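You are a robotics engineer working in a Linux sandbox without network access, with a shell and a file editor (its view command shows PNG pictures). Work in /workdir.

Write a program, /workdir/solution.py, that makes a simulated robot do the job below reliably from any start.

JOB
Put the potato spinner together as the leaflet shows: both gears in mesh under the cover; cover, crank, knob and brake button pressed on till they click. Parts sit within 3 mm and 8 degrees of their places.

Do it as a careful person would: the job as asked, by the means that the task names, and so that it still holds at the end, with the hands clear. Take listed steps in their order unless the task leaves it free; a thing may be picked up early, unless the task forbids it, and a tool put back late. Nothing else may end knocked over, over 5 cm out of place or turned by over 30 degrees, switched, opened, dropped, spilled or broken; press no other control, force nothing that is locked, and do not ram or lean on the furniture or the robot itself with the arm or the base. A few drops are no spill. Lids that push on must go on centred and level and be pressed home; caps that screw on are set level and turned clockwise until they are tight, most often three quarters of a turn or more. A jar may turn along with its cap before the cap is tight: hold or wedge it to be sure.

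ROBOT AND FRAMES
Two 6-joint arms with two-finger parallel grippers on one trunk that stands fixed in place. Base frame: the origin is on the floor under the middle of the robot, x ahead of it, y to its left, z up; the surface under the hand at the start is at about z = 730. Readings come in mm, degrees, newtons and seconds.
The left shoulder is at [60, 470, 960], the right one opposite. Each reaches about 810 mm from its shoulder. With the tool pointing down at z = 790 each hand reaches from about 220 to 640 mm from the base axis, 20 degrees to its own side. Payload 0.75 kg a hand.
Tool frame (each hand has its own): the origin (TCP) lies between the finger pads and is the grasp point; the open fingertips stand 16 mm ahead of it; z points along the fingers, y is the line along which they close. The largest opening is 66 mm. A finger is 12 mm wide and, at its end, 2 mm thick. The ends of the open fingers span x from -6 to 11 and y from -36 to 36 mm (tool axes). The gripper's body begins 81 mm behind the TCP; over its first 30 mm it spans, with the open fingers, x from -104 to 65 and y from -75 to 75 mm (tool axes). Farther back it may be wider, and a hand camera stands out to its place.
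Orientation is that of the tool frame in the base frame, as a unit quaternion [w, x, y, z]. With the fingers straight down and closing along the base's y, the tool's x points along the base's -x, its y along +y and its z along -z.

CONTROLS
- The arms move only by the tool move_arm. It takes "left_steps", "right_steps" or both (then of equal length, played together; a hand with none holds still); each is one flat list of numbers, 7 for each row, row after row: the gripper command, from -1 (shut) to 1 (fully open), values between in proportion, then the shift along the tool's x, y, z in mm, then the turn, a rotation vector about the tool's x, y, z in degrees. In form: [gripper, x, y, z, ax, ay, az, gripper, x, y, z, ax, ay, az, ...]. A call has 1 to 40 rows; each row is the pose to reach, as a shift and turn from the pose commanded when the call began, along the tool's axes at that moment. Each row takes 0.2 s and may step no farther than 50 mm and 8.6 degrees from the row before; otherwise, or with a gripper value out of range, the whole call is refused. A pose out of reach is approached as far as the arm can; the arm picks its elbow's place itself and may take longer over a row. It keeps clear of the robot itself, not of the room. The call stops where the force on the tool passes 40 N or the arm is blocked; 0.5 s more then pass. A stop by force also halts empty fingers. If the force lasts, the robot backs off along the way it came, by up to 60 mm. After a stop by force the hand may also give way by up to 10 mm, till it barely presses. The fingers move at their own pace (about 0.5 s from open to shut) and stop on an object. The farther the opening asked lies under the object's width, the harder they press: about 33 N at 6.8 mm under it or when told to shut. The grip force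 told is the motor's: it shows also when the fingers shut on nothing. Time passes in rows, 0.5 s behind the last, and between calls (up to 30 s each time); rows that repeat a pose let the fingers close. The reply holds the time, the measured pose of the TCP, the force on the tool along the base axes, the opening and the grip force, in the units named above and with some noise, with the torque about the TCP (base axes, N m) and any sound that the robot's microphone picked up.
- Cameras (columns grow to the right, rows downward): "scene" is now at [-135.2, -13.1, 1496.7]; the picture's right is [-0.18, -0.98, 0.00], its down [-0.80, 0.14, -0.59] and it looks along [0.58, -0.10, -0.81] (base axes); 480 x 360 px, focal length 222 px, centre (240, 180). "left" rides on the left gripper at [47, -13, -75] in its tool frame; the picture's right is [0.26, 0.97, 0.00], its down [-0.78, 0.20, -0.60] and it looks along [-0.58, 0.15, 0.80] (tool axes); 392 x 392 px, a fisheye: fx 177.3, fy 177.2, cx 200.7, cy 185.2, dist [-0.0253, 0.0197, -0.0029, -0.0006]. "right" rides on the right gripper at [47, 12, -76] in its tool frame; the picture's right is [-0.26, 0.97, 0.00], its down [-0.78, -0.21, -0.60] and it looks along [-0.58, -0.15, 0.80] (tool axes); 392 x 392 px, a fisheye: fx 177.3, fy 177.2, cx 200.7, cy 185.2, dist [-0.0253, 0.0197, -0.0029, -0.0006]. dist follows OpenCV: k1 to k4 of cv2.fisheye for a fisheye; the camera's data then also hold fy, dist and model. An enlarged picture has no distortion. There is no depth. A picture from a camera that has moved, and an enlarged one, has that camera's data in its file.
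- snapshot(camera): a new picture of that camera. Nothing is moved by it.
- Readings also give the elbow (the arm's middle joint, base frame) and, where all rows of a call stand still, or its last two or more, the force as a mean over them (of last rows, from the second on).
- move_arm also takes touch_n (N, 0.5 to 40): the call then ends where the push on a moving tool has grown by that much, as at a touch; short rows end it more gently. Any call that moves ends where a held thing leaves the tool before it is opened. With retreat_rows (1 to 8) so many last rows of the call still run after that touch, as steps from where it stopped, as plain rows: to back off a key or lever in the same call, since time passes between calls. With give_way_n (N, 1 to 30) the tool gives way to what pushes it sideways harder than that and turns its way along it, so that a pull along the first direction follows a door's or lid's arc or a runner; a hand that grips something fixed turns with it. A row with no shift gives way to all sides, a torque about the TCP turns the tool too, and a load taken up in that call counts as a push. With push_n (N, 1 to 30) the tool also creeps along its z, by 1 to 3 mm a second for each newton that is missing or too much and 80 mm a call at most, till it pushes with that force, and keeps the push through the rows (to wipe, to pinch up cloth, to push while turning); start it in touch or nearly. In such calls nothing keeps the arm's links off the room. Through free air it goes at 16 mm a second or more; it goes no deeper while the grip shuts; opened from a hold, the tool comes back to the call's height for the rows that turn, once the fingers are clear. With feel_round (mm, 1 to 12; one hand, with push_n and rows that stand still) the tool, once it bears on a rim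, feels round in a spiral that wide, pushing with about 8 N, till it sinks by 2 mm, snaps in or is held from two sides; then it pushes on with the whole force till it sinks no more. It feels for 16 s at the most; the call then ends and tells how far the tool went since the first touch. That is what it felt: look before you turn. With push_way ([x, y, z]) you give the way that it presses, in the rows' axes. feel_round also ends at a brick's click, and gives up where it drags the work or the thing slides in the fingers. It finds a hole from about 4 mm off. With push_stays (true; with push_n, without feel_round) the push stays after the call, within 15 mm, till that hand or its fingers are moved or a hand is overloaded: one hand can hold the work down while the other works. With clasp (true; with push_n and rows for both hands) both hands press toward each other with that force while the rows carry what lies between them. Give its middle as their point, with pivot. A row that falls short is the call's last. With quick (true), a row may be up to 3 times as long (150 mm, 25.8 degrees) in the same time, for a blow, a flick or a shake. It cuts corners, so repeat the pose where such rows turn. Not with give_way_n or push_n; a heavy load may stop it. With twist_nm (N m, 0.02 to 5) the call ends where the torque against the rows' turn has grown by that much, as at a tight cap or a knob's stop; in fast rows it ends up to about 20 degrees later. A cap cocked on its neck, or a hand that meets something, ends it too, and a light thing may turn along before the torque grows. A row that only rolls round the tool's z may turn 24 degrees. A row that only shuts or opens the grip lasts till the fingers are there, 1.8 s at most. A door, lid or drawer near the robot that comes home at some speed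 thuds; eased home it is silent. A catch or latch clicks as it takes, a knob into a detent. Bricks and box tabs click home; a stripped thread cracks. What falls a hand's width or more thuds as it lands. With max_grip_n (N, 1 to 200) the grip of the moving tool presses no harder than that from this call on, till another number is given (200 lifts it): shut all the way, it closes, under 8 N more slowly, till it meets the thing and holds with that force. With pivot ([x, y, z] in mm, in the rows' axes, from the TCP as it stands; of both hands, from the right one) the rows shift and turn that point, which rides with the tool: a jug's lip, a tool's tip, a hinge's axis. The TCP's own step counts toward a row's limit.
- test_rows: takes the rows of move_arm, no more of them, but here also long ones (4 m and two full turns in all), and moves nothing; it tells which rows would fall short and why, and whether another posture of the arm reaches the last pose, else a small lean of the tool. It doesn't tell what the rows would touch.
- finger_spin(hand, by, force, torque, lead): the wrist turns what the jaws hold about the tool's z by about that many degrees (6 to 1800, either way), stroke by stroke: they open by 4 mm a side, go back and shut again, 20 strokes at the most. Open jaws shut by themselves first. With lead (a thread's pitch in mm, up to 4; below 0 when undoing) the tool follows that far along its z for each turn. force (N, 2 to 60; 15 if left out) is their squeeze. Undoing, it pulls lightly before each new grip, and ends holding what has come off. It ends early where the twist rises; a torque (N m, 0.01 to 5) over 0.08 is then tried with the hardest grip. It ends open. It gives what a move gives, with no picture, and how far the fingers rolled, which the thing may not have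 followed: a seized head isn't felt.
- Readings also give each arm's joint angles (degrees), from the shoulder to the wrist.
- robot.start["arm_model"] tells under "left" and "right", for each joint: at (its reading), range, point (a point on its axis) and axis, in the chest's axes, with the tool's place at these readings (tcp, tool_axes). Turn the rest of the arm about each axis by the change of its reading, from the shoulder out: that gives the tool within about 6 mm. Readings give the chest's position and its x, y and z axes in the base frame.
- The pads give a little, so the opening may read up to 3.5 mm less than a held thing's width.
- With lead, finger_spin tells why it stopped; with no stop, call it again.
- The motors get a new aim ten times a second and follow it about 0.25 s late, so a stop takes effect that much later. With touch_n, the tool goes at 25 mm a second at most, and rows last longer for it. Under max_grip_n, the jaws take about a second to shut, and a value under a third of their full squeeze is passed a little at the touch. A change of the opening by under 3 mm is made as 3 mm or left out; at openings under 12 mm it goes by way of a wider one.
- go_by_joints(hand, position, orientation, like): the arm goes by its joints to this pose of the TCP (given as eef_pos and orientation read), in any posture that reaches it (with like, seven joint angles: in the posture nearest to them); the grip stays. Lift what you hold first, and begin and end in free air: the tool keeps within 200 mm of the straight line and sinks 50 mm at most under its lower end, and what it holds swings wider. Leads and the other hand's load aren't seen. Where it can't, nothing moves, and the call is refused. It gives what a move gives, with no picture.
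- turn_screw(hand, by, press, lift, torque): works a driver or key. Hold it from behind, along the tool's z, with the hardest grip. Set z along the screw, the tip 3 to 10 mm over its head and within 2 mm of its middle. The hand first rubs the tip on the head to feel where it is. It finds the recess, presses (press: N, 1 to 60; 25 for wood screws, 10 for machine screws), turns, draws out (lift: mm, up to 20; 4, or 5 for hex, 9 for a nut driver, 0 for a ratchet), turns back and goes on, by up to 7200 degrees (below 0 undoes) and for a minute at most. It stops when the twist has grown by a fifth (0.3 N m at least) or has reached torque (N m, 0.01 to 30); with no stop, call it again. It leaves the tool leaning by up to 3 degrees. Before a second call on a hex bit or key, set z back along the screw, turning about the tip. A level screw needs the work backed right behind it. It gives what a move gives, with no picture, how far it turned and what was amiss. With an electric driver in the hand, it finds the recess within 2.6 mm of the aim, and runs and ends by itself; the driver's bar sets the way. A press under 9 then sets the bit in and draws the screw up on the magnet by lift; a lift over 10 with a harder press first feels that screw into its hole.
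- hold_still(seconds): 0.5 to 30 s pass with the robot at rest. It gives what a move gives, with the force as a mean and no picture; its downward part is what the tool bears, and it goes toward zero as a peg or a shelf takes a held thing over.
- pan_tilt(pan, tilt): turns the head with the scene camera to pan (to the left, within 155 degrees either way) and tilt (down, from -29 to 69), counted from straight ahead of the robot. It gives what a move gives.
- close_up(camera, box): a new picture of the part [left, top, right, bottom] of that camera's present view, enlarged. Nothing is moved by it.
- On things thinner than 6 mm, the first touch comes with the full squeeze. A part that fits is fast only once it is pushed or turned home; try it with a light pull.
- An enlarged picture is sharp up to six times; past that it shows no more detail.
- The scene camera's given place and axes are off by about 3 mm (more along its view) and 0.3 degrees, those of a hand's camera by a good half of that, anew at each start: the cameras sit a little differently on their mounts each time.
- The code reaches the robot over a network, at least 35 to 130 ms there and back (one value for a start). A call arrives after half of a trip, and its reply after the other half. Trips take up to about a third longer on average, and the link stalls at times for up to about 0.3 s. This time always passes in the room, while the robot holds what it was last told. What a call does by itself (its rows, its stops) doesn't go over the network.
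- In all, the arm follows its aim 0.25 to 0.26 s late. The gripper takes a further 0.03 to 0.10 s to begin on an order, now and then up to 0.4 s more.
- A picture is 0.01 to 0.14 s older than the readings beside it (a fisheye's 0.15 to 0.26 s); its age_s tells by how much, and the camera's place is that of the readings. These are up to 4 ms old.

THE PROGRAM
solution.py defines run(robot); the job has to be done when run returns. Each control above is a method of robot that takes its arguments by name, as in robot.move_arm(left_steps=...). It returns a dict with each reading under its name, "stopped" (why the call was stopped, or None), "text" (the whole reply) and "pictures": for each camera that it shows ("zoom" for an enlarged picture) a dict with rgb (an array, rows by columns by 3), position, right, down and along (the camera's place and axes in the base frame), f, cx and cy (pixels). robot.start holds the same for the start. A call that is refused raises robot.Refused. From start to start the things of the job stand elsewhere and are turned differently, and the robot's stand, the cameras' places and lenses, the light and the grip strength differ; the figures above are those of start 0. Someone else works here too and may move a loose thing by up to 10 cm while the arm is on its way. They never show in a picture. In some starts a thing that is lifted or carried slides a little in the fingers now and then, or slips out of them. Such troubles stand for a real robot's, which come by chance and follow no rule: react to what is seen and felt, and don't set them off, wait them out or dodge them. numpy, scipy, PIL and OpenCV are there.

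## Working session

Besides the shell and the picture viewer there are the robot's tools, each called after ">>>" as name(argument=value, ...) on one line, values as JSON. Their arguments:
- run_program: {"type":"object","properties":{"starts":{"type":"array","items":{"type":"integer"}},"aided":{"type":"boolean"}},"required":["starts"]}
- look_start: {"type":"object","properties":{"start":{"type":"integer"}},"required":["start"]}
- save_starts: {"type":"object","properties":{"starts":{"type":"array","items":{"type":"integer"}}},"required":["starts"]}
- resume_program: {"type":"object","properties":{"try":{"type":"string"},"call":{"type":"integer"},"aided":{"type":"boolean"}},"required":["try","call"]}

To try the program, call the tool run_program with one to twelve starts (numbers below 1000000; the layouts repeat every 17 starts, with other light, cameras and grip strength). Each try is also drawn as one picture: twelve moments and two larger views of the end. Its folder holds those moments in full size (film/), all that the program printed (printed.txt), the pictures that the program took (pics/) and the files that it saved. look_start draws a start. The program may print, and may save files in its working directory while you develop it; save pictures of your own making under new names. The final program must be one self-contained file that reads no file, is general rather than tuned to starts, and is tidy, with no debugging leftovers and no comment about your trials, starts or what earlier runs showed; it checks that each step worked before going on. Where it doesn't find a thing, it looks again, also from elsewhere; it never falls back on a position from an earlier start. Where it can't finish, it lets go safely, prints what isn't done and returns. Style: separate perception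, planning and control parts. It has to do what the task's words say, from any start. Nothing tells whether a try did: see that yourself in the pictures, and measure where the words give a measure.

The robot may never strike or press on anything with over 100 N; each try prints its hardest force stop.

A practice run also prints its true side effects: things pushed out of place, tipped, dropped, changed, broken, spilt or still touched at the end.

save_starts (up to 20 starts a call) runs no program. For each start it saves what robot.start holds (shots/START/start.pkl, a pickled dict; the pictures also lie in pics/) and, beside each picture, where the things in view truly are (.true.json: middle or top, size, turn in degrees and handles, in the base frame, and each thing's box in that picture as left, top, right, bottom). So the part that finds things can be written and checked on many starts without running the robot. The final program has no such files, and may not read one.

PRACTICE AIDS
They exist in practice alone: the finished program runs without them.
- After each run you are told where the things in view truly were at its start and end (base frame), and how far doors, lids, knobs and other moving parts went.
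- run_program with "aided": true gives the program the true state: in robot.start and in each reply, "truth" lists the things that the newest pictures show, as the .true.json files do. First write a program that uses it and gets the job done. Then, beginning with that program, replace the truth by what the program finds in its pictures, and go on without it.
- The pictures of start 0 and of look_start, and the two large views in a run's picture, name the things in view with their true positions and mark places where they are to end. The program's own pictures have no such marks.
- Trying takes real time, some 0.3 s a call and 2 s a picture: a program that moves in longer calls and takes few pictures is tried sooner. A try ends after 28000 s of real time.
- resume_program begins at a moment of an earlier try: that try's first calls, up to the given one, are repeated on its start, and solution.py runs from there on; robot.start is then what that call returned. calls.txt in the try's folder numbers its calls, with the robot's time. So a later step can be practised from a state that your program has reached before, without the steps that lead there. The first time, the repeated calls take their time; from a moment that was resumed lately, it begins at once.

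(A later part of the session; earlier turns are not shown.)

```bash
cd /workdir; cat src/header.txt src/a_geometry.py src/b_shapes.py src/d_parts.py
```

```text
"""Puts the potato spinner together as its leaflet shows.

The head camera finds the parts, and models of their shapes are fitted to close-ups from the hands' cameras.
The bowl is set where both arms reach it; then each part is lowered onto its seat by sight and touch,
checked, and, where the leaflet says so, pressed till it clicks.
"""
import cv2
import numpy as np
from scipy.spatial.transform import Rotation

# ============================================================================
# Geometry. Poses are 4 x 4 matrices; lengths are in mm and angles in degrees.
# ============================================================================

UP = np.array([0.0, 0.0, 1.0])


def rotation(vector):
    return cv2.Rodrigues(np.radians(np.asarray(vector, float)))[0]


def rotation_vector(matrix):
    return np.degrees(Rotation.from_matrix(matrix[:3, :3]).as_rotvec())


def pose(position=(0, 0, 0), axes=None):
    result = np.eye(4)
    result[:3, 3] = position
    if axes is not None:
        result[:3, :3] = axes
    return result


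def turn(x=0.0, y=0.0, z=0.0):
    return pose(axes=rotation([x, y, z]))


def shift(x=0.0, y=0.0, z=0.0):
    return pose([x, y, z])


def inverse(frame):
    return pose(-frame[:3, :3].T @ frame[:3, 3], frame[:3, :3].T)


def apply(frame, points):
    return np.asarray(points, float) @ frame[:3, :3].T + frame[:3, 3]


def unit(vectors):
    vectors = np.asarray(vectors, float)
    return vectors / (np.linalg.norm(vectors, axis=-1, keepdims=True) + 1e-12)


def length(vector):
    return float(np.linalg.norm(vector))


def wrap(angle, period=360.0):
    return (angle + period / 2) % period - period / 2


def heading(vector):
    return float(np.degrees(np.arctan2(vector[1], vector[0])))


def angle_between(a, b):
    return float(np.degrees(np.arccos(np.clip(unit(a) @ unit(b), -1, 1))))


def nudged(frame, step):
    """The frame shifted and turned about its own origin, along its parent's axes."""
    return pose(frame[:3, 3] + step[:3], rotation(step[3:]) @ frame[:3, :3])


def difference(goal, frame):
    """The step by which `nudged` takes the frame to the goal."""
    return np.r_[goal[:3, 3] - frame[:3, 3], rotation_vector(goal[:3, :3] @ frame[:3, :3].T)]


def tipped(source, goal):
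    """The least rotation that takes one direction to another."""
    return rotation(unit(np.cross(source, goal)) * angle_between(source, goal))


def twist(frame, other):
    """The turn about the vertical that takes one pose nearest to another."""
    relative = other[:3, :3] @ frame[:3, :3].T
    return float(np.degrees(np.arctan2(relative[1, 0] - relative[0, 1], relative[0, 0] + relative[1, 1])))


def levelled(frame):
    return pose(frame[:3, 3], tipped(frame[:3, 2], UP) @ frame[:3, :3])
from a_geometry import *
# ============================================================================
# Perception: shapes
# ============================================================================


class Shape:
    """A solid made of lofts (stacks of rings), which knows its visible contours."""

    def __init__(self, *lofts):
        self.lofts = lofts
        columns = zip(*(self._facets(np.asarray(rings, float)) for rings in lofts))
        self.start, self.end, self.face_a, self.face_b, self.triangles = map(np.concatenate, columns)
        self.crease = np.sum(self.face_a * self.face_b, axis=1) < np.cos(np.radians(22))
        self.points = np.concatenate([np.reshape(rings, (-1, 3)) for rings in lofts])
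        self.middle = (self.points.min(axis=0) + self.points.max(axis=0)) / 2
        self.radius = np.linalg.norm(self.points - self.middle, axis=1).max()

    @staticmethod
    def _facets(rings):
        ahead = np.roll(rings, -1, axis=1)
        normals = unit(np.cross(ahead[1:] - rings[:-1], rings[1:] - ahead[:-1]))
        none = np.zeros_like(normals[:1])
        start, end, face_a, face_b = (np.concatenate(pair).reshape(-1, 3) for pair in (
            (rings, rings[:-1]), (ahead, rings[1:]),
            (none, normals, normals), (normals, none, np.roll(normals, 1, axis=1))))
        real = np.linalg.norm(end - start, axis=1) > 1e-6
        triangles = np.concatenate([np.stack([rings[:-1], ahead[:-1], ahead[1:]], axis=2),
                                    np.stack([rings[:-1], ahead[1:], rings[1:]], axis=2)]).reshape(-1, 3, 3)
        area = np.linalg.norm(np.cross(triangles[:, 1] - triangles[:, 0], triangles[:, 2] - triangles[:, 0]), axis=1)
        return start[real], end[real], face_a[real], face_b[real], triangles[area > 1e-6]

    def contour(self, eye, spacing):
        """Points about `spacing` radians apart, as seen from the eye, on creases and outlines; and their tangents."""
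        front_a = np.sum(self.face_a * (eye - self.start), axis=1) > 0
        front_b = np.sum(self.face_b * (eye - self.start), axis=1) > 0
        edges = np.flatnonzero((front_a != front_b) | (self.crease & (front_a | front_b)))
        start, end = self.start[edges], self.end[edges]
        spans = np.linalg.norm(unit(end - eye) - unit(start - eye), axis=1)
        ends = np.cumsum(spans)
        marks = np.arange(spacing / 2, ends[-1], spacing)
        index = np.searchsorted(ends, marks)
        share = 1 - (ends[index] - marks) / spans[index]
        self.last = edges[index], share  # dev
        return start[index] + (end - start)[index] * share[:, None], unit(end - start)[index]

    def hides(self, eye, points, slack=0.4):
        """Which points lie behind the solid as seen from the eye, all in the solid's own frame."""
        rays, hidden = unit(points - eye), np.zeros(len(points), bool)
        near = np.flatnonzero(np.linalg.norm(np.cross(rays, self.middle - eye), axis=1) < self.radius)
        if not len(near):
            return hidden
        rays, corners = rays[near], self.triangles - eye
        normals = np.cross(corners[:, 1] - corners[:, 0], corners[:, 2] - corners[:, 0])
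        depth = np.sum(normals * corners[:, 0], axis=1)
        corners, normals, depth = corners[depth < 0], normals[depth < 0], depth[depth < 0]
        inside = np.ones((len(near), len(corners)), bool)
        for k in range(3):
            inside &= rays @ unit(np.cross(corners[:, k], corners[:, k - 2])).T < 1e-9
        ray, facet = np.nonzero(inside)
        reach = depth[facet] / np.minimum(np.sum(rays[ray] * normals[facet], axis=1), -1e-12)
        hidden[near[ray][reach < np.linalg.norm(points[near] - eye, axis=1)[ray] - slack]] = True
        return hidden

    def skin(self, spacing):
        """Points about so far apart all over the surface."""
        a, b, c = np.moveaxis(self.triangles, 1, 0)
        areas = np.cumsum(np.linalg.norm(np.cross(b - a, c - a), axis=1) / 2)
        index = np.searchsorted(areas, np.arange(0, areas[-1], spacing ** 2 / 4))
        u, v = np.random.default_rng(0).random((2, len(index), 1))
        u, v = np.where(u + v > 1, 1 - u, u), np.where(u + v > 1, 1 - v, v)
        points = np.r_[self.points, a[index] + u * (b - a)[index] + v * (c - a)[index]]
        return points[np.unique(np.round(points / spacing), axis=0, return_index=True)[1]]


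def circle(radius, sides=32):
    angles = np.arange(sides) * 2 * np.pi / sides
    return radius * np.c_[np.cos(angles), np.sin(angles)]


def square(half_width, sides=32):
    ring = circle(1.0, sides)
    return half_width * ring / np.abs(ring).max(axis=1, keepdims=True)


def oblong(half_x, half_y):
    return np.array([[1, 1], [-1, 1], [-1, -1], [1, -1]]) * [half_x, half_y]


def rounded(half_x, half_y, radius):
    corner = circle(radius, 20)[:6] + [half_x - radius, half_y - radius]
    return np.r_[corner, corner[::-1] * [-1, 1], -corner, corner[::-1] * [1, -1]]


def loft(*levels, at=(0, 0)):
    """Rings from (outline, height) pairs, which run from the bottom outward, up and inward."""
    return np.array([np.c_[outline + at, np.full(len(outline), z)] for outline, z in levels])


def lathe(*profile, at=(0, 0), sides=32):
    return loft(*[(circle(radius, sides), z) for radius, z in profile], at=at)


def prism(outline, bottom, top, at=(0, 0)):
    return loft((outline * 0, bottom), (outline, bottom), (outline, top), (outline * 0, top), at=at)


def gear_outline(teeth, flank, phase=0.0):
    """`flank` lists the radius and the half width of a tooth from its root to its tip."""
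    radius, half_width = np.array(flank, float).T
    half = np.arcsin(half_width / radius)
    angles = (np.r_[-half, half[::-1]] + np.arange(teeth)[:, None] * 2 * np.pi / teeth).ravel() + np.radians(phase)
    return np.tile(np.r_[radius, radius[::-1]], teeth)[:, None] * np.c_[np.cos(angles), np.sin(angles)]


def pear_outline(large, small, span, sides=20):
    """Round a large circle at the origin and a small one `span` along -x."""
    tangent = np.pi / 2 + np.arcsin((large - small) / span)
    a, b = np.linspace(-tangent, tangent, sides), np.linspace(tangent, 2 * np.pi - tangent, sides * 3 // 5)
    return np.r_[large * np.c_[np.cos(a), np.sin(a)], small * np.c_[np.cos(b), np.sin(b)] - [span, 0]]
from b_shapes import *
# ============================================================================
# The kit: its parts, how they can be held and where each one belongs
# ============================================================================

TABLE = 730.0
PLATFORM_EDGE, PLATFORM_TOP = 182.0, 835.0
PLATFORM_BLOCK = Shape(prism(oblong(300, 600), TABLE, PLATFORM_TOP)), shift(PLATFORM_EDGE - 300)
WIDEST = 66.0
DOWN = turn(y=180)
FINGERTIP = np.array([1.5, 0.0, 16.0])
TILTS, WIDE_TILTS, UPENDING = range(-40, 41, 10), range(-100, 101, 10), (-140, -130, 130, 140)


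def finger_shape(gap, margin=0.0):
    """Both fingers in the tool's frame."""
    def ring(half_width, thickness, x, setback, z, side):
        return oblong(half_width + margin, thickness / 2 + margin) + [x, side * (gap / 2 + setback + thickness / 2)], z
    tip = FINGERTIP[2] + margin
    return Shape(*[loft(ring(24, 22, 0, 4, -75, side), ring(28, 22, 0, 4, -48, side), ring(6, 1.5, FINGERTIP[0], 0, tip, side),
                        ring(-margin, -2 * margin, FINGERTIP[0], 0, tip, side)) for side in (1, -1)])


class Grip:
    """The fingers close across `width` mm round the z axis of `frame`, with their lowest corner at its origin.
    A makeshift grip serves only to move the part about on the table."""

    def __init__(self, frame, width, azimuths, tilts=TILTS, cost=0.0, makeshift=False):
        self.width, self.opening, self.cost, self.makeshift = width, min(WIDEST, width + 14), cost + makeshift, makeshift
        self.holds = np.array([frame @ self._hold(azimuth, tilt) for azimuth in azimuths for tilt in tilts])

    @staticmethod
    def _hold(azimuth, tilt):
        rise = 5 * abs(np.cos(np.radians(tilt))) + 6 * abs(np.sin(np.radians(tilt)))
        return shift(z=rise) @ turn(z=azimuth) @ turn(y=-tilt) @ DOWN @ shift(*(5 * UP - FINGERTIP))


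class Part:
    """`period` is the turn after which it fits again (0: any turn). `rests` are its poses on the table, the usual one first.
    Teeth and spokes look the same after each `pitch` degrees, so that only the `key`, a square, tells how it is turned.
    A grip may `squeeze` it to that share of its width."""

    def __init__(self, name, shape, period, grips, colour=None, rests=(np.eye(4),), hull=None, key=None, pitch=None, squeeze=None):
        self.name, self.shape, self.period, self.grips, self.colour, self.rests = name, shape, period, grips, colour, rests
        self.hull, self.key, self.pitch = hull or shape, key, pitch
        self.held = [shape, Shape(*[rings * [1, squeeze, 1] for rings in shape.lofts])] if squeeze else [shape]
        self.skin = self.hull.skin(max(4.0, self.hull.radius / 10))
        self.twins = np.array([turn(z=angle) for angle in np.arange(0, 360, period or 15)])
        self.ways = [(grip, hold) for grip in grips for hold in grip.holds]
        self.radius = np.linalg.norm(apply(self.stands(rests[0])[0], self.hull.points)[:, :2], axis=1).max()

    def looks_round(self, frame):
        return not self.period and abs(frame[2, 2]) > 0.5

    def stands(self, rest):
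        """The poses, each turned another way, in which the part rests like this with its middle over the origin."""
        centred = shift(*-apply(rest, self.hull.middle)[:2]) @ rest
        return [turn(z=angle) @ centred for angle in range(0, 1 if self.looks_round(rest) else self.period or 360, 15)]

    def twin(self, frame, like):
        """Of the poses in which the part fits as it does in `frame`, the one turned most like another."""
        relative = frame[:3, :3].T @ like[:3, :3]
        angle = np.degrees(np.arctan2(relative[1, 0] - relative[0, 1], relative[0, 0] + relative[1, 1]))
        return frame @ turn(z=angle - wrap(angle, self.period) if self.period else angle)


def square_post(half_width, bottom, top, chamfer):
    side = oblong(1, 1)
    return loft((side * half_width, bottom), (side * half_width, top - 2), (side * (half_width - chamfer), top), (side * 0, top))


def pin(radius, bottom, top, at):
    return lathe((radius, bottom), (radius, top - 1.2), (radius - 1.3, top), (0, top), at=at, sides=24)


GEAR_SPAN, CRANK_SPAN, SOCKET, HANDLE = 45.8, 46.0, (-12.05, -62.1), (-56.1, 0)
BOWL_RIM = (92.0, 94.0)

SPINDLE = Shape(lathe((11.5, 2.3), (11.5, 77.6), (6.1, 77.6), (6.1, 89.5), (0, 89.5)), square_post(4.1, 89.5, 104, 1.25))
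BASKET_WALL = lathe((68.4, 0), (70.4, 0), (80, 70), (76.5, 70), (68.4, 0), sides=48)
BASKET_FLOOR = [*(lathe((r + 2.5, 2.3), (r - 2.5, 2.3)) for r in 23.2 + 9.9 * np.arange(5)),
                *(apply(turn(z=angle), loft((oblong(66, 2.1), 2.3), (oblong(0, 0), 2.3))) for angle in range(0, 180, 30))]
BOWL_FLOOR = [lathe((76.2, 2.5), (64.4, 2.5), sides=64), lathe((15.2, 5), (15.2, 11), (4, 11), (4, 18), (1.3, 21.2), (0, 21.2))]
COVER_OUTLINE = pear_outline(38.5, 23.6, GEAR_SPAN)
CRANK_SECTION = rounded(5.4, 7.8, 1.2)
GEAR_POST = [lathe((9.9, 9.8), (9.9, 21), (0, 21)), square_post(6, 21, 34, 1.4)]
LARGE_TEETH = gear_outline(24, [(27.1, 1.9), (30, 1.65), (32, 0.63)], 7.5)
SMALL_TEETH = gear_outline(12, [(12.05, 1.81), (15, 1.59), (17, 0.6)])

BOWL = Part("bowl", Shape(*BOWL_FLOOR, lathe(BOWL_RIM, (90, 94), sides=64)), 0, [Grip(shift(0, 88.6, 72) @ turn(x=-6), 3, (0, 180))],
            hull=Shape(*BOWL_FLOOR, lathe((80, 0), (82, 0), BOWL_RIM, (90, 94), (80, 0), sides=48)))
BASKET = Part("basket", Shape(BASKET_WALL, *SPINDLE.lofts, *BASKET_FLOOR), 90, [Grip(shift(z=56), 23, range(0, 90, 15))],
              hull=Shape(BASKET_WALL, *SPINDLE.lofts, lathe((0, 0), (69, 0), (69, 2.3), (0, 2.3))),
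              key=Shape(SPINDLE.lofts[1]), pitch=30)
LID = Part("lid", Shape(
    lathe((6.5, -2.1), (95, -2.1), (95, 0), (11.8, 0), (11.8, 3), (6.5, 3), (6.5, -2.1), sides=64),
    lathe((86, -13), (88, -13), (88, -2.1), sides=64),
    lathe((11.9, 0), (11.9, 3.3), (0, 3.3), at=(GEAR_SPAN, 0)), pin(3.95, 3.3, 22.2, (GEAR_SPAN, 0)),
    lathe((12.8, 0), (12.8, 9.6), (9.6, 9.6), (9.6, 0.1), (0, 0.1), at=SOCKET), prism(oblong(5.4, 24.6), 0, 24.5, at=HANDLE)),
    360, [Grip(shift(*HANDLE, 4), 11, (90, 270)), Grip(shift(*HANDLE, 5), 49, (0, 180), cost=2.5),
          Grip(shift(*SOCKET, 1), 25.5, range(0, 360, 30), cost=5)], rests=[shift(z=13)])
SMALL_GEAR = Part("small gear", Shape(
    prism(SMALL_TEETH, 0, 9.7), loft((circle(9.93), 9.7), (circle(9.93), 16), (square(4.29), 16), (square(4.29), 9.7))),
    90, [Grip(shift(z=1), 33, (15, 45, 75))], colour="yellow", key=Shape(loft((oblong(4.29, 4.29), 16), (oblong(4.29, 4.29), 2))), pitch=30)
LARGE_GEAR = Part("large gear", Shape(prism(LARGE_TEETH, 0, 9.8), *GEAR_POST),
                  90, [Grip(shift(z=11.5), 20, range(0, 90, 15))], colour="orange", key=Shape(GEAR_POST[1]), pitch=15)
COVER = Part("cover", Shape(loft((COVER_OUTLINE, 0), (COVER_OUTLINE, 24), (unit(COVER_OUTLINE) * 10.8, 24), (unit(COVER_OUTLINE) * 10.8, 22))),
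             360, [Grip(shift(-43, 0, 5), 53.5, (0, 180)), Grip(shift(24.6, 0, 17), 28, (90, 270), makeshift=True)],
             colour="teal", squeeze=0.955)
CRANK = Part("crank", Shape(
    lathe((0, 0), (13, 0), (13, 15), (12.05, 16), (0, 16)),
    apply(shift(z=6.2) @ turn(y=90), loft((CRANK_SECTION, 8), (CRANK_SECTION, 40), (CRANK_SECTION * 0.85, CRANK_SPAN))),
    lathe((0, 0), (8.9, 0), (8.9, 12), (0, 12), at=(CRANK_SPAN, 0)), pin(4, 12, 28.1, (CRANK_SPAN, 0))),
    360, [Grip(shift(z=3), 26, (-15, 0, 15, 165, 180, 195)),
          Grip(shift(CRANK_SPAN, 0, 16), 8, range(0, 360, 30), makeshift=True),
          Grip(shift(CRANK_SPAN, 0, 15), 8, (90, 270), (-60, -50, 50, 60), makeshift=True)],
    colour="black", rests=[np.eye(4), *(shift(z=13) @ turn(y=5) @ turn(x=roll) for roll in (90, -90))])
KNOB = Part("knob", Shape(lathe((4.5, 12), (4.5, 1.05), (5.6, 0), (10.96, 0), (10.96, 17.3), (13.5, 23.8), (13.5, 30), (10, 34), (0, 34))),
            0, [Grip(shift(z=19.5), 27, (0,), WIDE_TILTS), Grip(shift(z=15.5), 27, (0,), UPENDING, makeshift=True),
                Grip(shift(z=17) @ turn(y=84) @ shift(z=-6), 34, (90, 270), makeshift=True)],
            colour="teal", rests=[shift(z=12.7) @ turn(y=-84) @ shift(z=-17), np.eye(4), shift(z=34) @ DOWN])
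BUTTON = Part("brake button", Shape(lathe((0, 0), (9, 0), (9, 11), (12, 11), (12, 22), (9, 24), (0, 24))),
              0, [Grip(shift(z=11), 24, (0,), WIDE_TILTS), Grip(shift(z=6), 24, (0,), UPENDING, makeshift=True)],
              colour="red", rests=[np.eye(4), shift(z=12) @ turn(y=-90), shift(z=24) @ DOWN])
STRADDLE = Grip(shift(z=22), 27, (-20, 0, 20, 160, 180, 200))
PARTS = [BOWL, BASKET, LID, SMALL_GEAR, LARGE_GEAR, COVER, CRANK, KNOB, BUTTON]


class Step:
    """A part goes onto its base at `seat`, and engages `entry` mm above that. It clicks when it is pressed at `spot`;
    `slant` leans that press along the base's -x, so that a long lever pries nothing off."""

    def __init__(self, part, base, seat, entry, spot=None, slant=0.0):
        self.part, self.base, self.seat, self.entry, self.spot, self.slant = part, base, seat, entry, spot, slant


LEAFLET = [Step(BASKET, BOWL, shift(z=11), 10),
           Step(LID, BASKET, shift(z=88), 21),
           Step(SMALL_GEAR, BASKET, shift(z=91), 13),
           Step(LARGE_GEAR, LID, shift(GEAR_SPAN, 0, 3.2), 18.8),
           Step(COVER, LID, shift(GEAR_SPAN, 0, 0), 15.5, spot=(-25, 0, 24)),
           Step(CRANK, LARGE_GEAR, shift(z=22), 12, spot=(0, 0, 16)),
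           Step(KNOB, CRANK, shift(CRANK_SPAN, 0, 12), 16, spot=(2.5, 0, 34), slant=0.4),
           Step(BUTTON, LID, shift(*SOCKET, 0), 9.6, spot=(0, 0, 24))]
```

```bash
cd /workdir; cat src/c_fit.py src/g_sight.py
```

```text
from b_shapes import *
import copy
# ============================================================================
# Perception: pictures, and fitting shapes to their edges
# ============================================================================


def tones_of(rgb):
    return cv2.GaussianBlur(np.sqrt(rgb.astype(np.float32) + 6) * 20, (0, 0), 0.7)


class View:
    """A picture with its camera's lens and pose."""

    def __init__(self, picture, frame=None):
        self.rgb = np.ascontiguousarray(picture["rgb"], np.uint8)
        self.focal = np.array([picture["f"], picture.get("fy", picture["f"])], float)
        self.centre = np.array([picture["cx"], picture["cy"]], float)
        self.distortion = picture.get("dist") if picture.get("model") == "fisheye" else None
        self.size = np.array(self.rgb.shape[1::-1])
        self.frame = camera_frame(picture) if frame is None else frame
        self.tones, self.maps, self.blockers = tones_of(self.rgb), None, []

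    @property
    def eye(self):
        return self.frame[:3, 3]

    def scale_at(self, point):
        """Pixels for each mm."""
        return self.focal[0] / length(point - self.eye)

    def shrunk(self, factor):
        small = copy.copy(self)
        small.size = np.round(self.size * factor).astype(int)
        small.focal, small.centre = self.focal * small.size / self.size, self.centre * small.size / self.size
        small.rgb = cv2.resize(self.rgb, tuple(small.size), interpolation=cv2.INTER_AREA)
        small.tones, small.maps = tones_of(small.rgb), None
        return small

    def _bend(self, angle):
        k = self.distortion
        return angle * (1 + angle ** 2 * (k[0] + angle ** 2 * (k[1] + angle ** 2 * (k[2] + angle ** 2 * k[3]))))

    def project(self, points):
        local = (np.asarray(points, float) - self.eye) @ self.frame[:3, :3]
        if self.distortion is None:
            flat = local[..., :2] / np.maximum(local[..., 2:], 1e-3)
        else:
            radius = np.linalg.norm(local[..., :2], axis=-1, keepdims=True) + 1e-9
            flat = local[..., :2] / radius * self._bend(np.minimum(np.arctan2(radius, local[..., 2:]), 1.5))
        return flat * self.focal + self.centre - PIXEL_CENTRE

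    def rays(self, pixels):
        flat = (np.asarray(pixels, float) + PIXEL_CENTRE - self.centre) / self.focal
        if self.distortion is None:
            depth = np.ones_like(flat[..., :1])
        else:
            radius = np.linalg.norm(flat, axis=-1, keepdims=True) + 1e-9
            angle = radius.copy()
            for _ in range(6):
                angle += radius - self._bend(np.minimum(angle, 1.5))
            flat, depth = flat / radius * np.sin(angle), np.cos(angle)
        return unit(np.concatenate([flat, depth], axis=-1)) @ self.frame[:3, :3].T

    def on_level(self, pixels, height):
        rays = self.rays(pixels)
        return self.eye + rays * (height - self.eye[2]) / np.minimum(rays[..., 2:], -1e-3)

    def shows(self, pixels, margin=3):
        inside = np.all((pixels > margin) & (pixels < self.size - 1 - margin), axis=-1)
        if self.distortion is not None:
            inside &= np.linalg.norm(pixels - self.centre, axis=-1) < self.focal[0] - margin
        return inside

    def hidden(self, points, things=()):
        """Which points lie behind the view's own blockers or behind these things, pairs of a shape and its pose."""
        hidden = np.zeros(len(points), bool)
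        for shape, frame in [*things, *self.blockers]:
            into = inverse(frame)
            hidden |= shape.hides(apply(into, self.eye), apply(into, points))
        return hidden

    def box_for(self, corners):
        """The box of pixels that spans two corners of the undistorted picture, whose focal length is 1."""
        box = corners.copy()
        for _ in range(30):
            grid = np.stack(np.meshgrid(*np.linspace(*box, 9).T), axis=-1).reshape(-1, 2)
            rays = self.rays(grid * self.focal + self.centre - PIXEL_CENTRE) @ self.frame[:3, :3]
            flat = rays[:, :2] / np.maximum(rays[:, 2:], 0.3)
            box += (corners - [flat.min(axis=0), flat.max(axis=0)]) / (1 + np.sum(np.abs(corners).max(axis=0) ** 2))
        return np.clip(box * self.focal + self.centre, 0, self.size)

    def sample(self, image, pixels):
        pixels = np.asarray(pixels, np.float32)
        return cv2.remap(image, pixels[..., 0], pixels[..., 1], cv2.INTER_LINEAR, borderMode=cv2.BORDER_REPLICATE)


PIXEL_CENTRE = 0.5


def camera_frame(picture):
    axes = np.column_stack([picture["right"], picture["down"], picture["along"]])
    return pose(picture["position"], Rotation.from_matrix(axes).as_matrix())


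class Contour:
    """The visible contour of a shape at a pose, as points with their normals in a view."""

    def __init__(self, view, shape, frame, others=(), spacing=3.0, most=700):
        eye = apply(inverse(frame), view.eye)
        points, tangents = shape.contour(eye, spacing / view.focal[0])
        keep = np.flatnonzero(view.shows(view.project(apply(frame, points))))
        keep = keep[::1 + len(keep) // (2 * most)]
        keep = keep[~shape.hides(eye, points[keep])]
        in_sight = ~view.hidden(apply(frame, points[keep]), others)
        keep, self.share = keep[in_sight], in_sight.sum() / max(1, len(keep))
        self.keep = keep  # dev
        self.view, self.points = view, points[keep]
        self.pixels = view.project(apply(frame, self.points))
        self.along = unit(view.project(apply(frame, self.points + 0.05 * tangents[keep])) - self.pixels)
        self.normals = np.c_[self.along[:, 1], -self.along[:, 0]]

    def find_edges(self, reach, kept=4):
        """Looks along each normal for the strongest steps in colour."""
        offsets = np.arange(-reach - 1, reach + 1.01, 0.5)
        line = self.pixels[:, None] + offsets[None, :, None] * self.normals[:, None]
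        profile = sum(self.view.sample(self.view.tones, line + side * self.along[:, None]) for side in (-1.2, 0, 1.2)) / 3
        slope = np.linalg.norm(profile[:, 2:] - profile[:, :-2], axis=2)
        before, middle, after = slope[:, :-2], slope[:, 1:-1], slope[:, 2:]
        peaks = np.where((middle >= before) & (middle > after), middle, 0)
        best = np.argsort(-peaks, axis=1)[:, :kept]
        before, middle, after, peaks = (np.take_along_axis(a, best, 1) for a in (before, middle, after, peaks))
        self.offsets = offsets[2:-2][best] + 0.25 * (before - after) / np.minimum(before - 2 * middle + after, -1e-6)
        self.strength = peaks ** 3 / (peaks ** 3 + FAINT_EDGE ** 3) * np.sqrt(peaks / (peaks.max(1, keepdims=True) + 1e-6))

    def moved(self, frame):
        """How far the points lie along their normals when the shape is at another pose."""
        return np.sum((self.view.project(apply(frame, self.points)) - self.pixels) * self.normals, axis=1)

    def match(self, frame, sigma):
        """For each point, its distance from the edges near it and how surely they are its own."""
        misses = self.offsets - self.moved(frame)[:, None]
        odds = self.strength * np.exp(-0.5 * (misses / sigma) ** 2)
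        total = odds.sum(axis=1)
        return (odds * misses).sum(axis=1) / (total + 1e-9), total / (total + 0.15)

    def gradient(self, frame):
        base = self.moved(frame)
        return np.column_stack([(self.moved(nudged(frame, step)) - base) * 100 for step in np.eye(6) / 100])


FAINT_EDGE = 4.0


def leeway(across, along, tilt, spin, axis=UP):
    """The information matrix of a pose that is known to so many mm and degrees about an axis."""
    on_axis = np.outer(axis, axis)
    matrix = np.zeros((6, 6))
    matrix[:3, :3] = (np.eye(3) - on_axis) / across ** 2 + on_axis / along ** 2
    matrix[3:, 3:] = (np.eye(3) - on_axis) / tilt ** 2 + on_axis / spin ** 2
    return matrix


class Fit:
    """The pose of a shape that best explains the edges in a view, starting from a guess."""

    def __init__(self, view, shape, guess, prior, others=(), reach=8.0, expected=None):
        self.view, self.frame, self.information = view, guess, prior
        self.score, self.count, self.share = 0.0, 0, 0.0
        expected = guess if expected is None else expected
        stages = [reach / 2 ** k for k in range(4) if reach / 2 ** k > 3] + [3.0, 2.5]
        for stage in stages:
            contour = Contour(view, shape, self.frame, others)
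            if len(contour.points) < 8:
                return
            contour.find_edges(np.ceil(stage))
            gradient = contour.gradient(self.frame)
            for sigma in np.geomspace(stage / 2, stage / 4, 5):
                miss, trust = contour.match(self.frame, sigma)
                weight = trust / (sigma ** 2 * max(1.0, len(trust) / 40))
                self.information = prior + gradient.T @ (gradient * weight[:, None])
                step = np.linalg.solve(self.information,
                                       gradient.T @ (weight * miss) + prior @ difference(expected, self.frame))
                self.frame = nudged(self.frame, step)
        self.score, self.count, self.share = float(trust.mean()), len(trust), contour.share


def edge_maps(view, directions=8):
    """For each direction of the normal, how surely each pixel lies on or next to such an edge."""
    if view.maps is None:
        dx, dy = (cv2.Sobel(view.tones, cv2.CV_32F, *order, scale=1 / 8) for order in ((1, 0), (0, 1)))
        view.maps = []
        for angle in np.arange(directions) * np.pi / directions:
            across = np.linalg.norm(dx * np.cos(angle) + dy * np.sin(angle), axis=2)
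            along = np.linalg.norm(dy * np.cos(angle) - dx * np.sin(angle), axis=2)
            slope = np.maximum(across - 1.5 * along, 0)
            sure = slope ** 2 / (slope ** 2 + FAINT_EDGE ** 2)
            view.maps.append(cv2.GaussianBlur(sure, (0, 0), 1.2) - 0.7 * cv2.GaussianBlur(sure, (0, 0), 6))
        view.maps = np.array(view.maps, np.float32)
    return view.maps


def edge_kinds(contour, maps):
    return np.round(np.arctan2(contour.normals[:, 1], contour.normals[:, 0]) / np.pi * len(maps)).astype(int) % len(maps)


def rate(view, shape, frame, guesses, others=()):
    """How well the contour that the shape has at one pose lies on edges at each of many poses near it."""
    contour, maps = Contour(view, shape, frame, others, 2.5, most=80), edge_maps(view)
    pixels = view.project(contour.points @ np.swapaxes(guesses[:, :3, :3], 1, 2) + guesses[:, None, :3, 3])
    columns, rows = np.moveaxis(np.clip(np.round(pixels).astype(int), 0, view.size - 1), -1, 0)
    return maps[edge_kinds(contour, maps), rows, columns].sum(axis=1) / max(1, len(contour.points))


def slide(view, shape, frame, radius, others=(), spacing=4.0):
    """Slides the shape's contour over the picture. Returns the best score and the pixel shift that gives it."""
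    contour = Contour(view, shape, frame, others, spacing, most=200)
    if len(contour.points) < 8:
        return 0.0, np.zeros(2)
    maps, radius = edge_maps(view), int(radius)
    padded = np.pad(maps, ((0, 0), (radius, radius), (radius, radius)))
    kinds = edge_kinds(contour, maps)
    total = np.zeros((2 * radius + 1, 2 * radius + 1), np.float32)
    for kind, (column, row) in zip(kinds, np.round(contour.pixels).astype(int)):
        total += padded[kind, row:row + 2 * radius + 1, column:column + 2 * radius + 1]
    row, column = np.unravel_index(total.argmax(), total.shape)
    return float(total.max() / len(kinds)), np.array([column - radius, row - radius], float)
from c_fit import *
from d_parts import *
from scipy.optimize import least_squares
import hooks as dev  # dev
# ============================================================================
# Perception: cameras, and finding the parts in their pictures
# ============================================================================


def slid(view, shape, frame, pixels, level):
    """The pose moved by so many pixels, on its level or else at its distance."""
    middle = apply(frame, shape.middle)
    target = view.project(middle) + pixels
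    moved = view.on_level(target, middle[2]) if level else view.eye + view.rays(target) * length(middle - view.eye)
    return shift(*(moved - middle)) @ frame


def search(view, shape, guesses, radius, prior, others=(), level=True, tries=4):
    """The best fit of a shape within `radius` mm of some guessed poses."""
    scale = view.scale_at(apply(guesses[0], shape.middle))
    factor = min(1.0, (26 + shape.radius / 3) / (shape.radius * scale))
    coarse = view.shrunk(factor)
    ranked = sorted(((*slide(coarse, shape, guess, radius * scale * factor + 1, others, 2.5), guess) for guess in guesses),
                    key=lambda entry: -entry[0])
    fits = []
    for _, pixels, guess in ranked[:tries]:
        guess = slid(coarse, shape, guess, pixels, level)
        rough = Fit(coarse, shape, guess, prior, others, reach=4).frame
        fits.append(Fit(view, shape, rough, prior, others, reach=max(4.0, 1.5 / factor), expected=guess))
    return max(fits, key=lambda fit: fit.score)


def polished(fit, shape, guess, prior, others):
    """A weak fit may have caught on a shadow or on the wrong edge, so it is begun again from the guess and from poses near it."""
    if fit.score > 0.62:
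        return fit
    reach = np.clip(2 * fit.view.scale_at(guess[:3, 3]), 10, 16)
    starts = [guess, *(shift(*offset) @ fit.frame for offset in circle(3, 6))]
    return max([fit, *(Fit(fit.view, shape, start, prior, others, reach) for start in starts)], key=lambda fit: fit.score)


def search_in_grip(view, shape, tool, frame, prior, others):
    """The best fit of a shape that may have slid and turned between the fingers."""
    scale = view.scale_at(apply(frame, shape.middle))
    factor = min(1.0, (26 + shape.radius / 3) / (shape.radius * scale))
    coarse, tip = view.shrunk(factor), tool @ shift(*FINGERTIP)
    slides = np.linspace(-14, 14, 2 * int(6 * scale * factor) + 5)
    guesses = np.array([tip @ shift(x, 0, z) @ turn(y=angle) @ inverse(tip) @ frame
                        for angle in range(-24, 25, 4) for x in slides for z in slides])
    merits, fits = rate(coarse, shape, frame, guesses, others), []
    for _ in range(4):
        guess = guesses[merits.argmax()]
        merits[np.linalg.norm(guesses[:, :3, 3] - guess[:3, 3], axis=1) + 30 * np.abs(guesses - guess)[:, :3, :3].max(axis=(1, 2)) < 5] = -1
        rough = Fit(coarse, shape, guess, prior, others, reach=4).frame
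        fits.append(Fit(view, shape, rough, prior, others, reach=max(4.0, 1.5 / factor)))
    return max(fits, key=lambda fit: fit.score)


def keyed(view, part, frame, others):
    """Of the poses in which the part's teeth or spokes lie as they do in `frame`, the one that its key bears out."""
    if part.key is None:
        return frame
    frames = [frame @ turn(z=wrap(angle, part.period)) for angle in range(0, part.period, part.pitch)]
    scores = []
    for other in frames:
        contour = Contour(view, part.key, other, [*others, (part.shape, other)], spacing=1.5)
        if len(contour.points) < 12:
            return frame
        contour.find_edges(3)
        scores.append(contour.match(other, max(0.7, 0.2 * view.scale_at(frame[:3, 3])))[1].mean())
    dev.note('      key', np.round(scores, 2))  # dev
    scores[0] += 0.03
    return frames[int(np.argmax(scores))]


class Camera:
    doubt = 0.6

    def __init__(self, robot, name):
        self.robot, self.name = robot, name
        self.lens = View(robot.start["pictures"][name])

    def view(self, picture):
        view = View(picture)
        view.blockers = [PLATFORM_BLOCK]
        return view

    def aimed(self):
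        return self.lens

    def snapshot(self):
        self.lens = self.view(self.robot.snapshot(camera=self.name)["pictures"][self.name])
        return self.lens

    def close_up(self, points, margin):
        """A picture of these points and of `margin` mm round them, as much enlarged as they allow."""
        lens = self.aimed()
        local = apply(inverse(lens.frame), points)
        depth = np.maximum(local[:, 2:], 1.0)
        low, high = ((local[:, :2] - margin) / depth).min(axis=0), ((local[:, :2] + margin) / depth).max(axis=0)
        share = max(np.max((high - low) * lens.focal / lens.size), 1 / 6)
        box = lens.box_for((low + high) / 2 + np.outer([-0.5, 0.5], lens.size / lens.focal * share))
        if share > 0.8 or np.any(box[1] - box[0] < 12):
            return self.snapshot()
        return self.view(self.robot.close_up(camera=self.name, box=box.ravel().tolist())["pictures"]["zoom"])


class HandCamera(Camera):
    """Also learns, from things that it sees standing on the table, how far its arm's joints and its own mount are off."""

    SPREAD = np.array([1.5, 1.0, 1.0, 2.5, 2.0, 2.0, 1.5, 1.5, 1.5, 0.2, 0.2, 0.2])
    UNEXPLAINED = np.diag(np.square([0.8, 0.8, 0.8, 0.25, 0.25, 0.25]))

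    def __init__(self, robot, arm):
        super().__init__(robot, arm.side)
        self.arm, self.given = arm, inverse(arm.reading) @ self.lens.frame
        self.errors, self.anchors, self.sightings = np.zeros(12), [], []

    def mounted(self, errors):
        return nudged(self.given, errors[6:])

    @property
    def frame(self):
        return self.arm.tool @ self.mounted(self.errors)

    @property
    def doubt(self):
        """About how many degrees the camera may still be off."""
        return 0.6 + 3.0 / (1 + len(self.sightings)) ** 2

    def view(self, picture):
        view = View(picture, self.frame @ inverse(self.arm.reading @ self.given) @ camera_frame(picture))
        view.blockers = [(finger_shape(self.arm.gap, 2.0), self.arm.tool)]
        return view

    def aimed(self):
        self.lens.frame = self.frame
        return self.lens

    def learn(self, fit, anchor, spread):
        """Takes in the fit of a thing that stands within `spread` mm of the pose `anchor`. Returns the world's correction."""
        known = [index for index, (other, _) in enumerate(self.anchors) if other is anchor]
        if not known:
            self.anchors.append((anchor, spread))
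        before = self.frame
        weight = np.linalg.cholesky(np.linalg.inv(np.linalg.inv(fit.information) + self.UNEXPLAINED)).T
        self.sightings.append((known[0] if known else len(self.anchors) - 1, self.arm.joints, inverse(before) @ fit.frame, weight))
        start = np.r_[self.errors, np.zeros(3 * len(self.anchors))]
        self.errors = least_squares(self._misfit, start, x_scale=1.0, max_nfev=12).x[:12]
        self.arm.offsets = self.errors[:6]
        return self.frame @ inverse(before)

    def _misfit(self, unknowns):
        errors, moves = unknowns[:12], unknowns[12:].reshape(-1, 3)
        index, joints, seen, weights = map(np.array, zip(*self.sightings))
        found = self.arm.linkage.tool(joints + errors[:6]) @ self.mounted(errors) @ seen
        anchors, spreads = map(np.array, zip(*self.anchors))
        expected = Rotation.from_rotvec(np.radians(moves[index, 2:] * UP)).as_matrix() @ anchors[index, :3, :3]
        turned = np.degrees(Rotation.from_matrix(found[:, :3, :3] @ np.swapaxes(expected, 1, 2)).as_rotvec())
        miss = np.einsum("nij,nj->ni", weights, np.c_[found[:, :3, 3] - anchors[index, :3, 3] - moves[index] * [1, 1, 0], turned])
        miss /= (1 + np.sum(miss ** 2, axis=1, keepdims=True) / 60) ** 0.25
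        return np.r_[miss.ravel(), errors / self.SPREAD, (moves[:, :2] / spreads[:, None]).ravel(), moves[:, 2] / 90]
```

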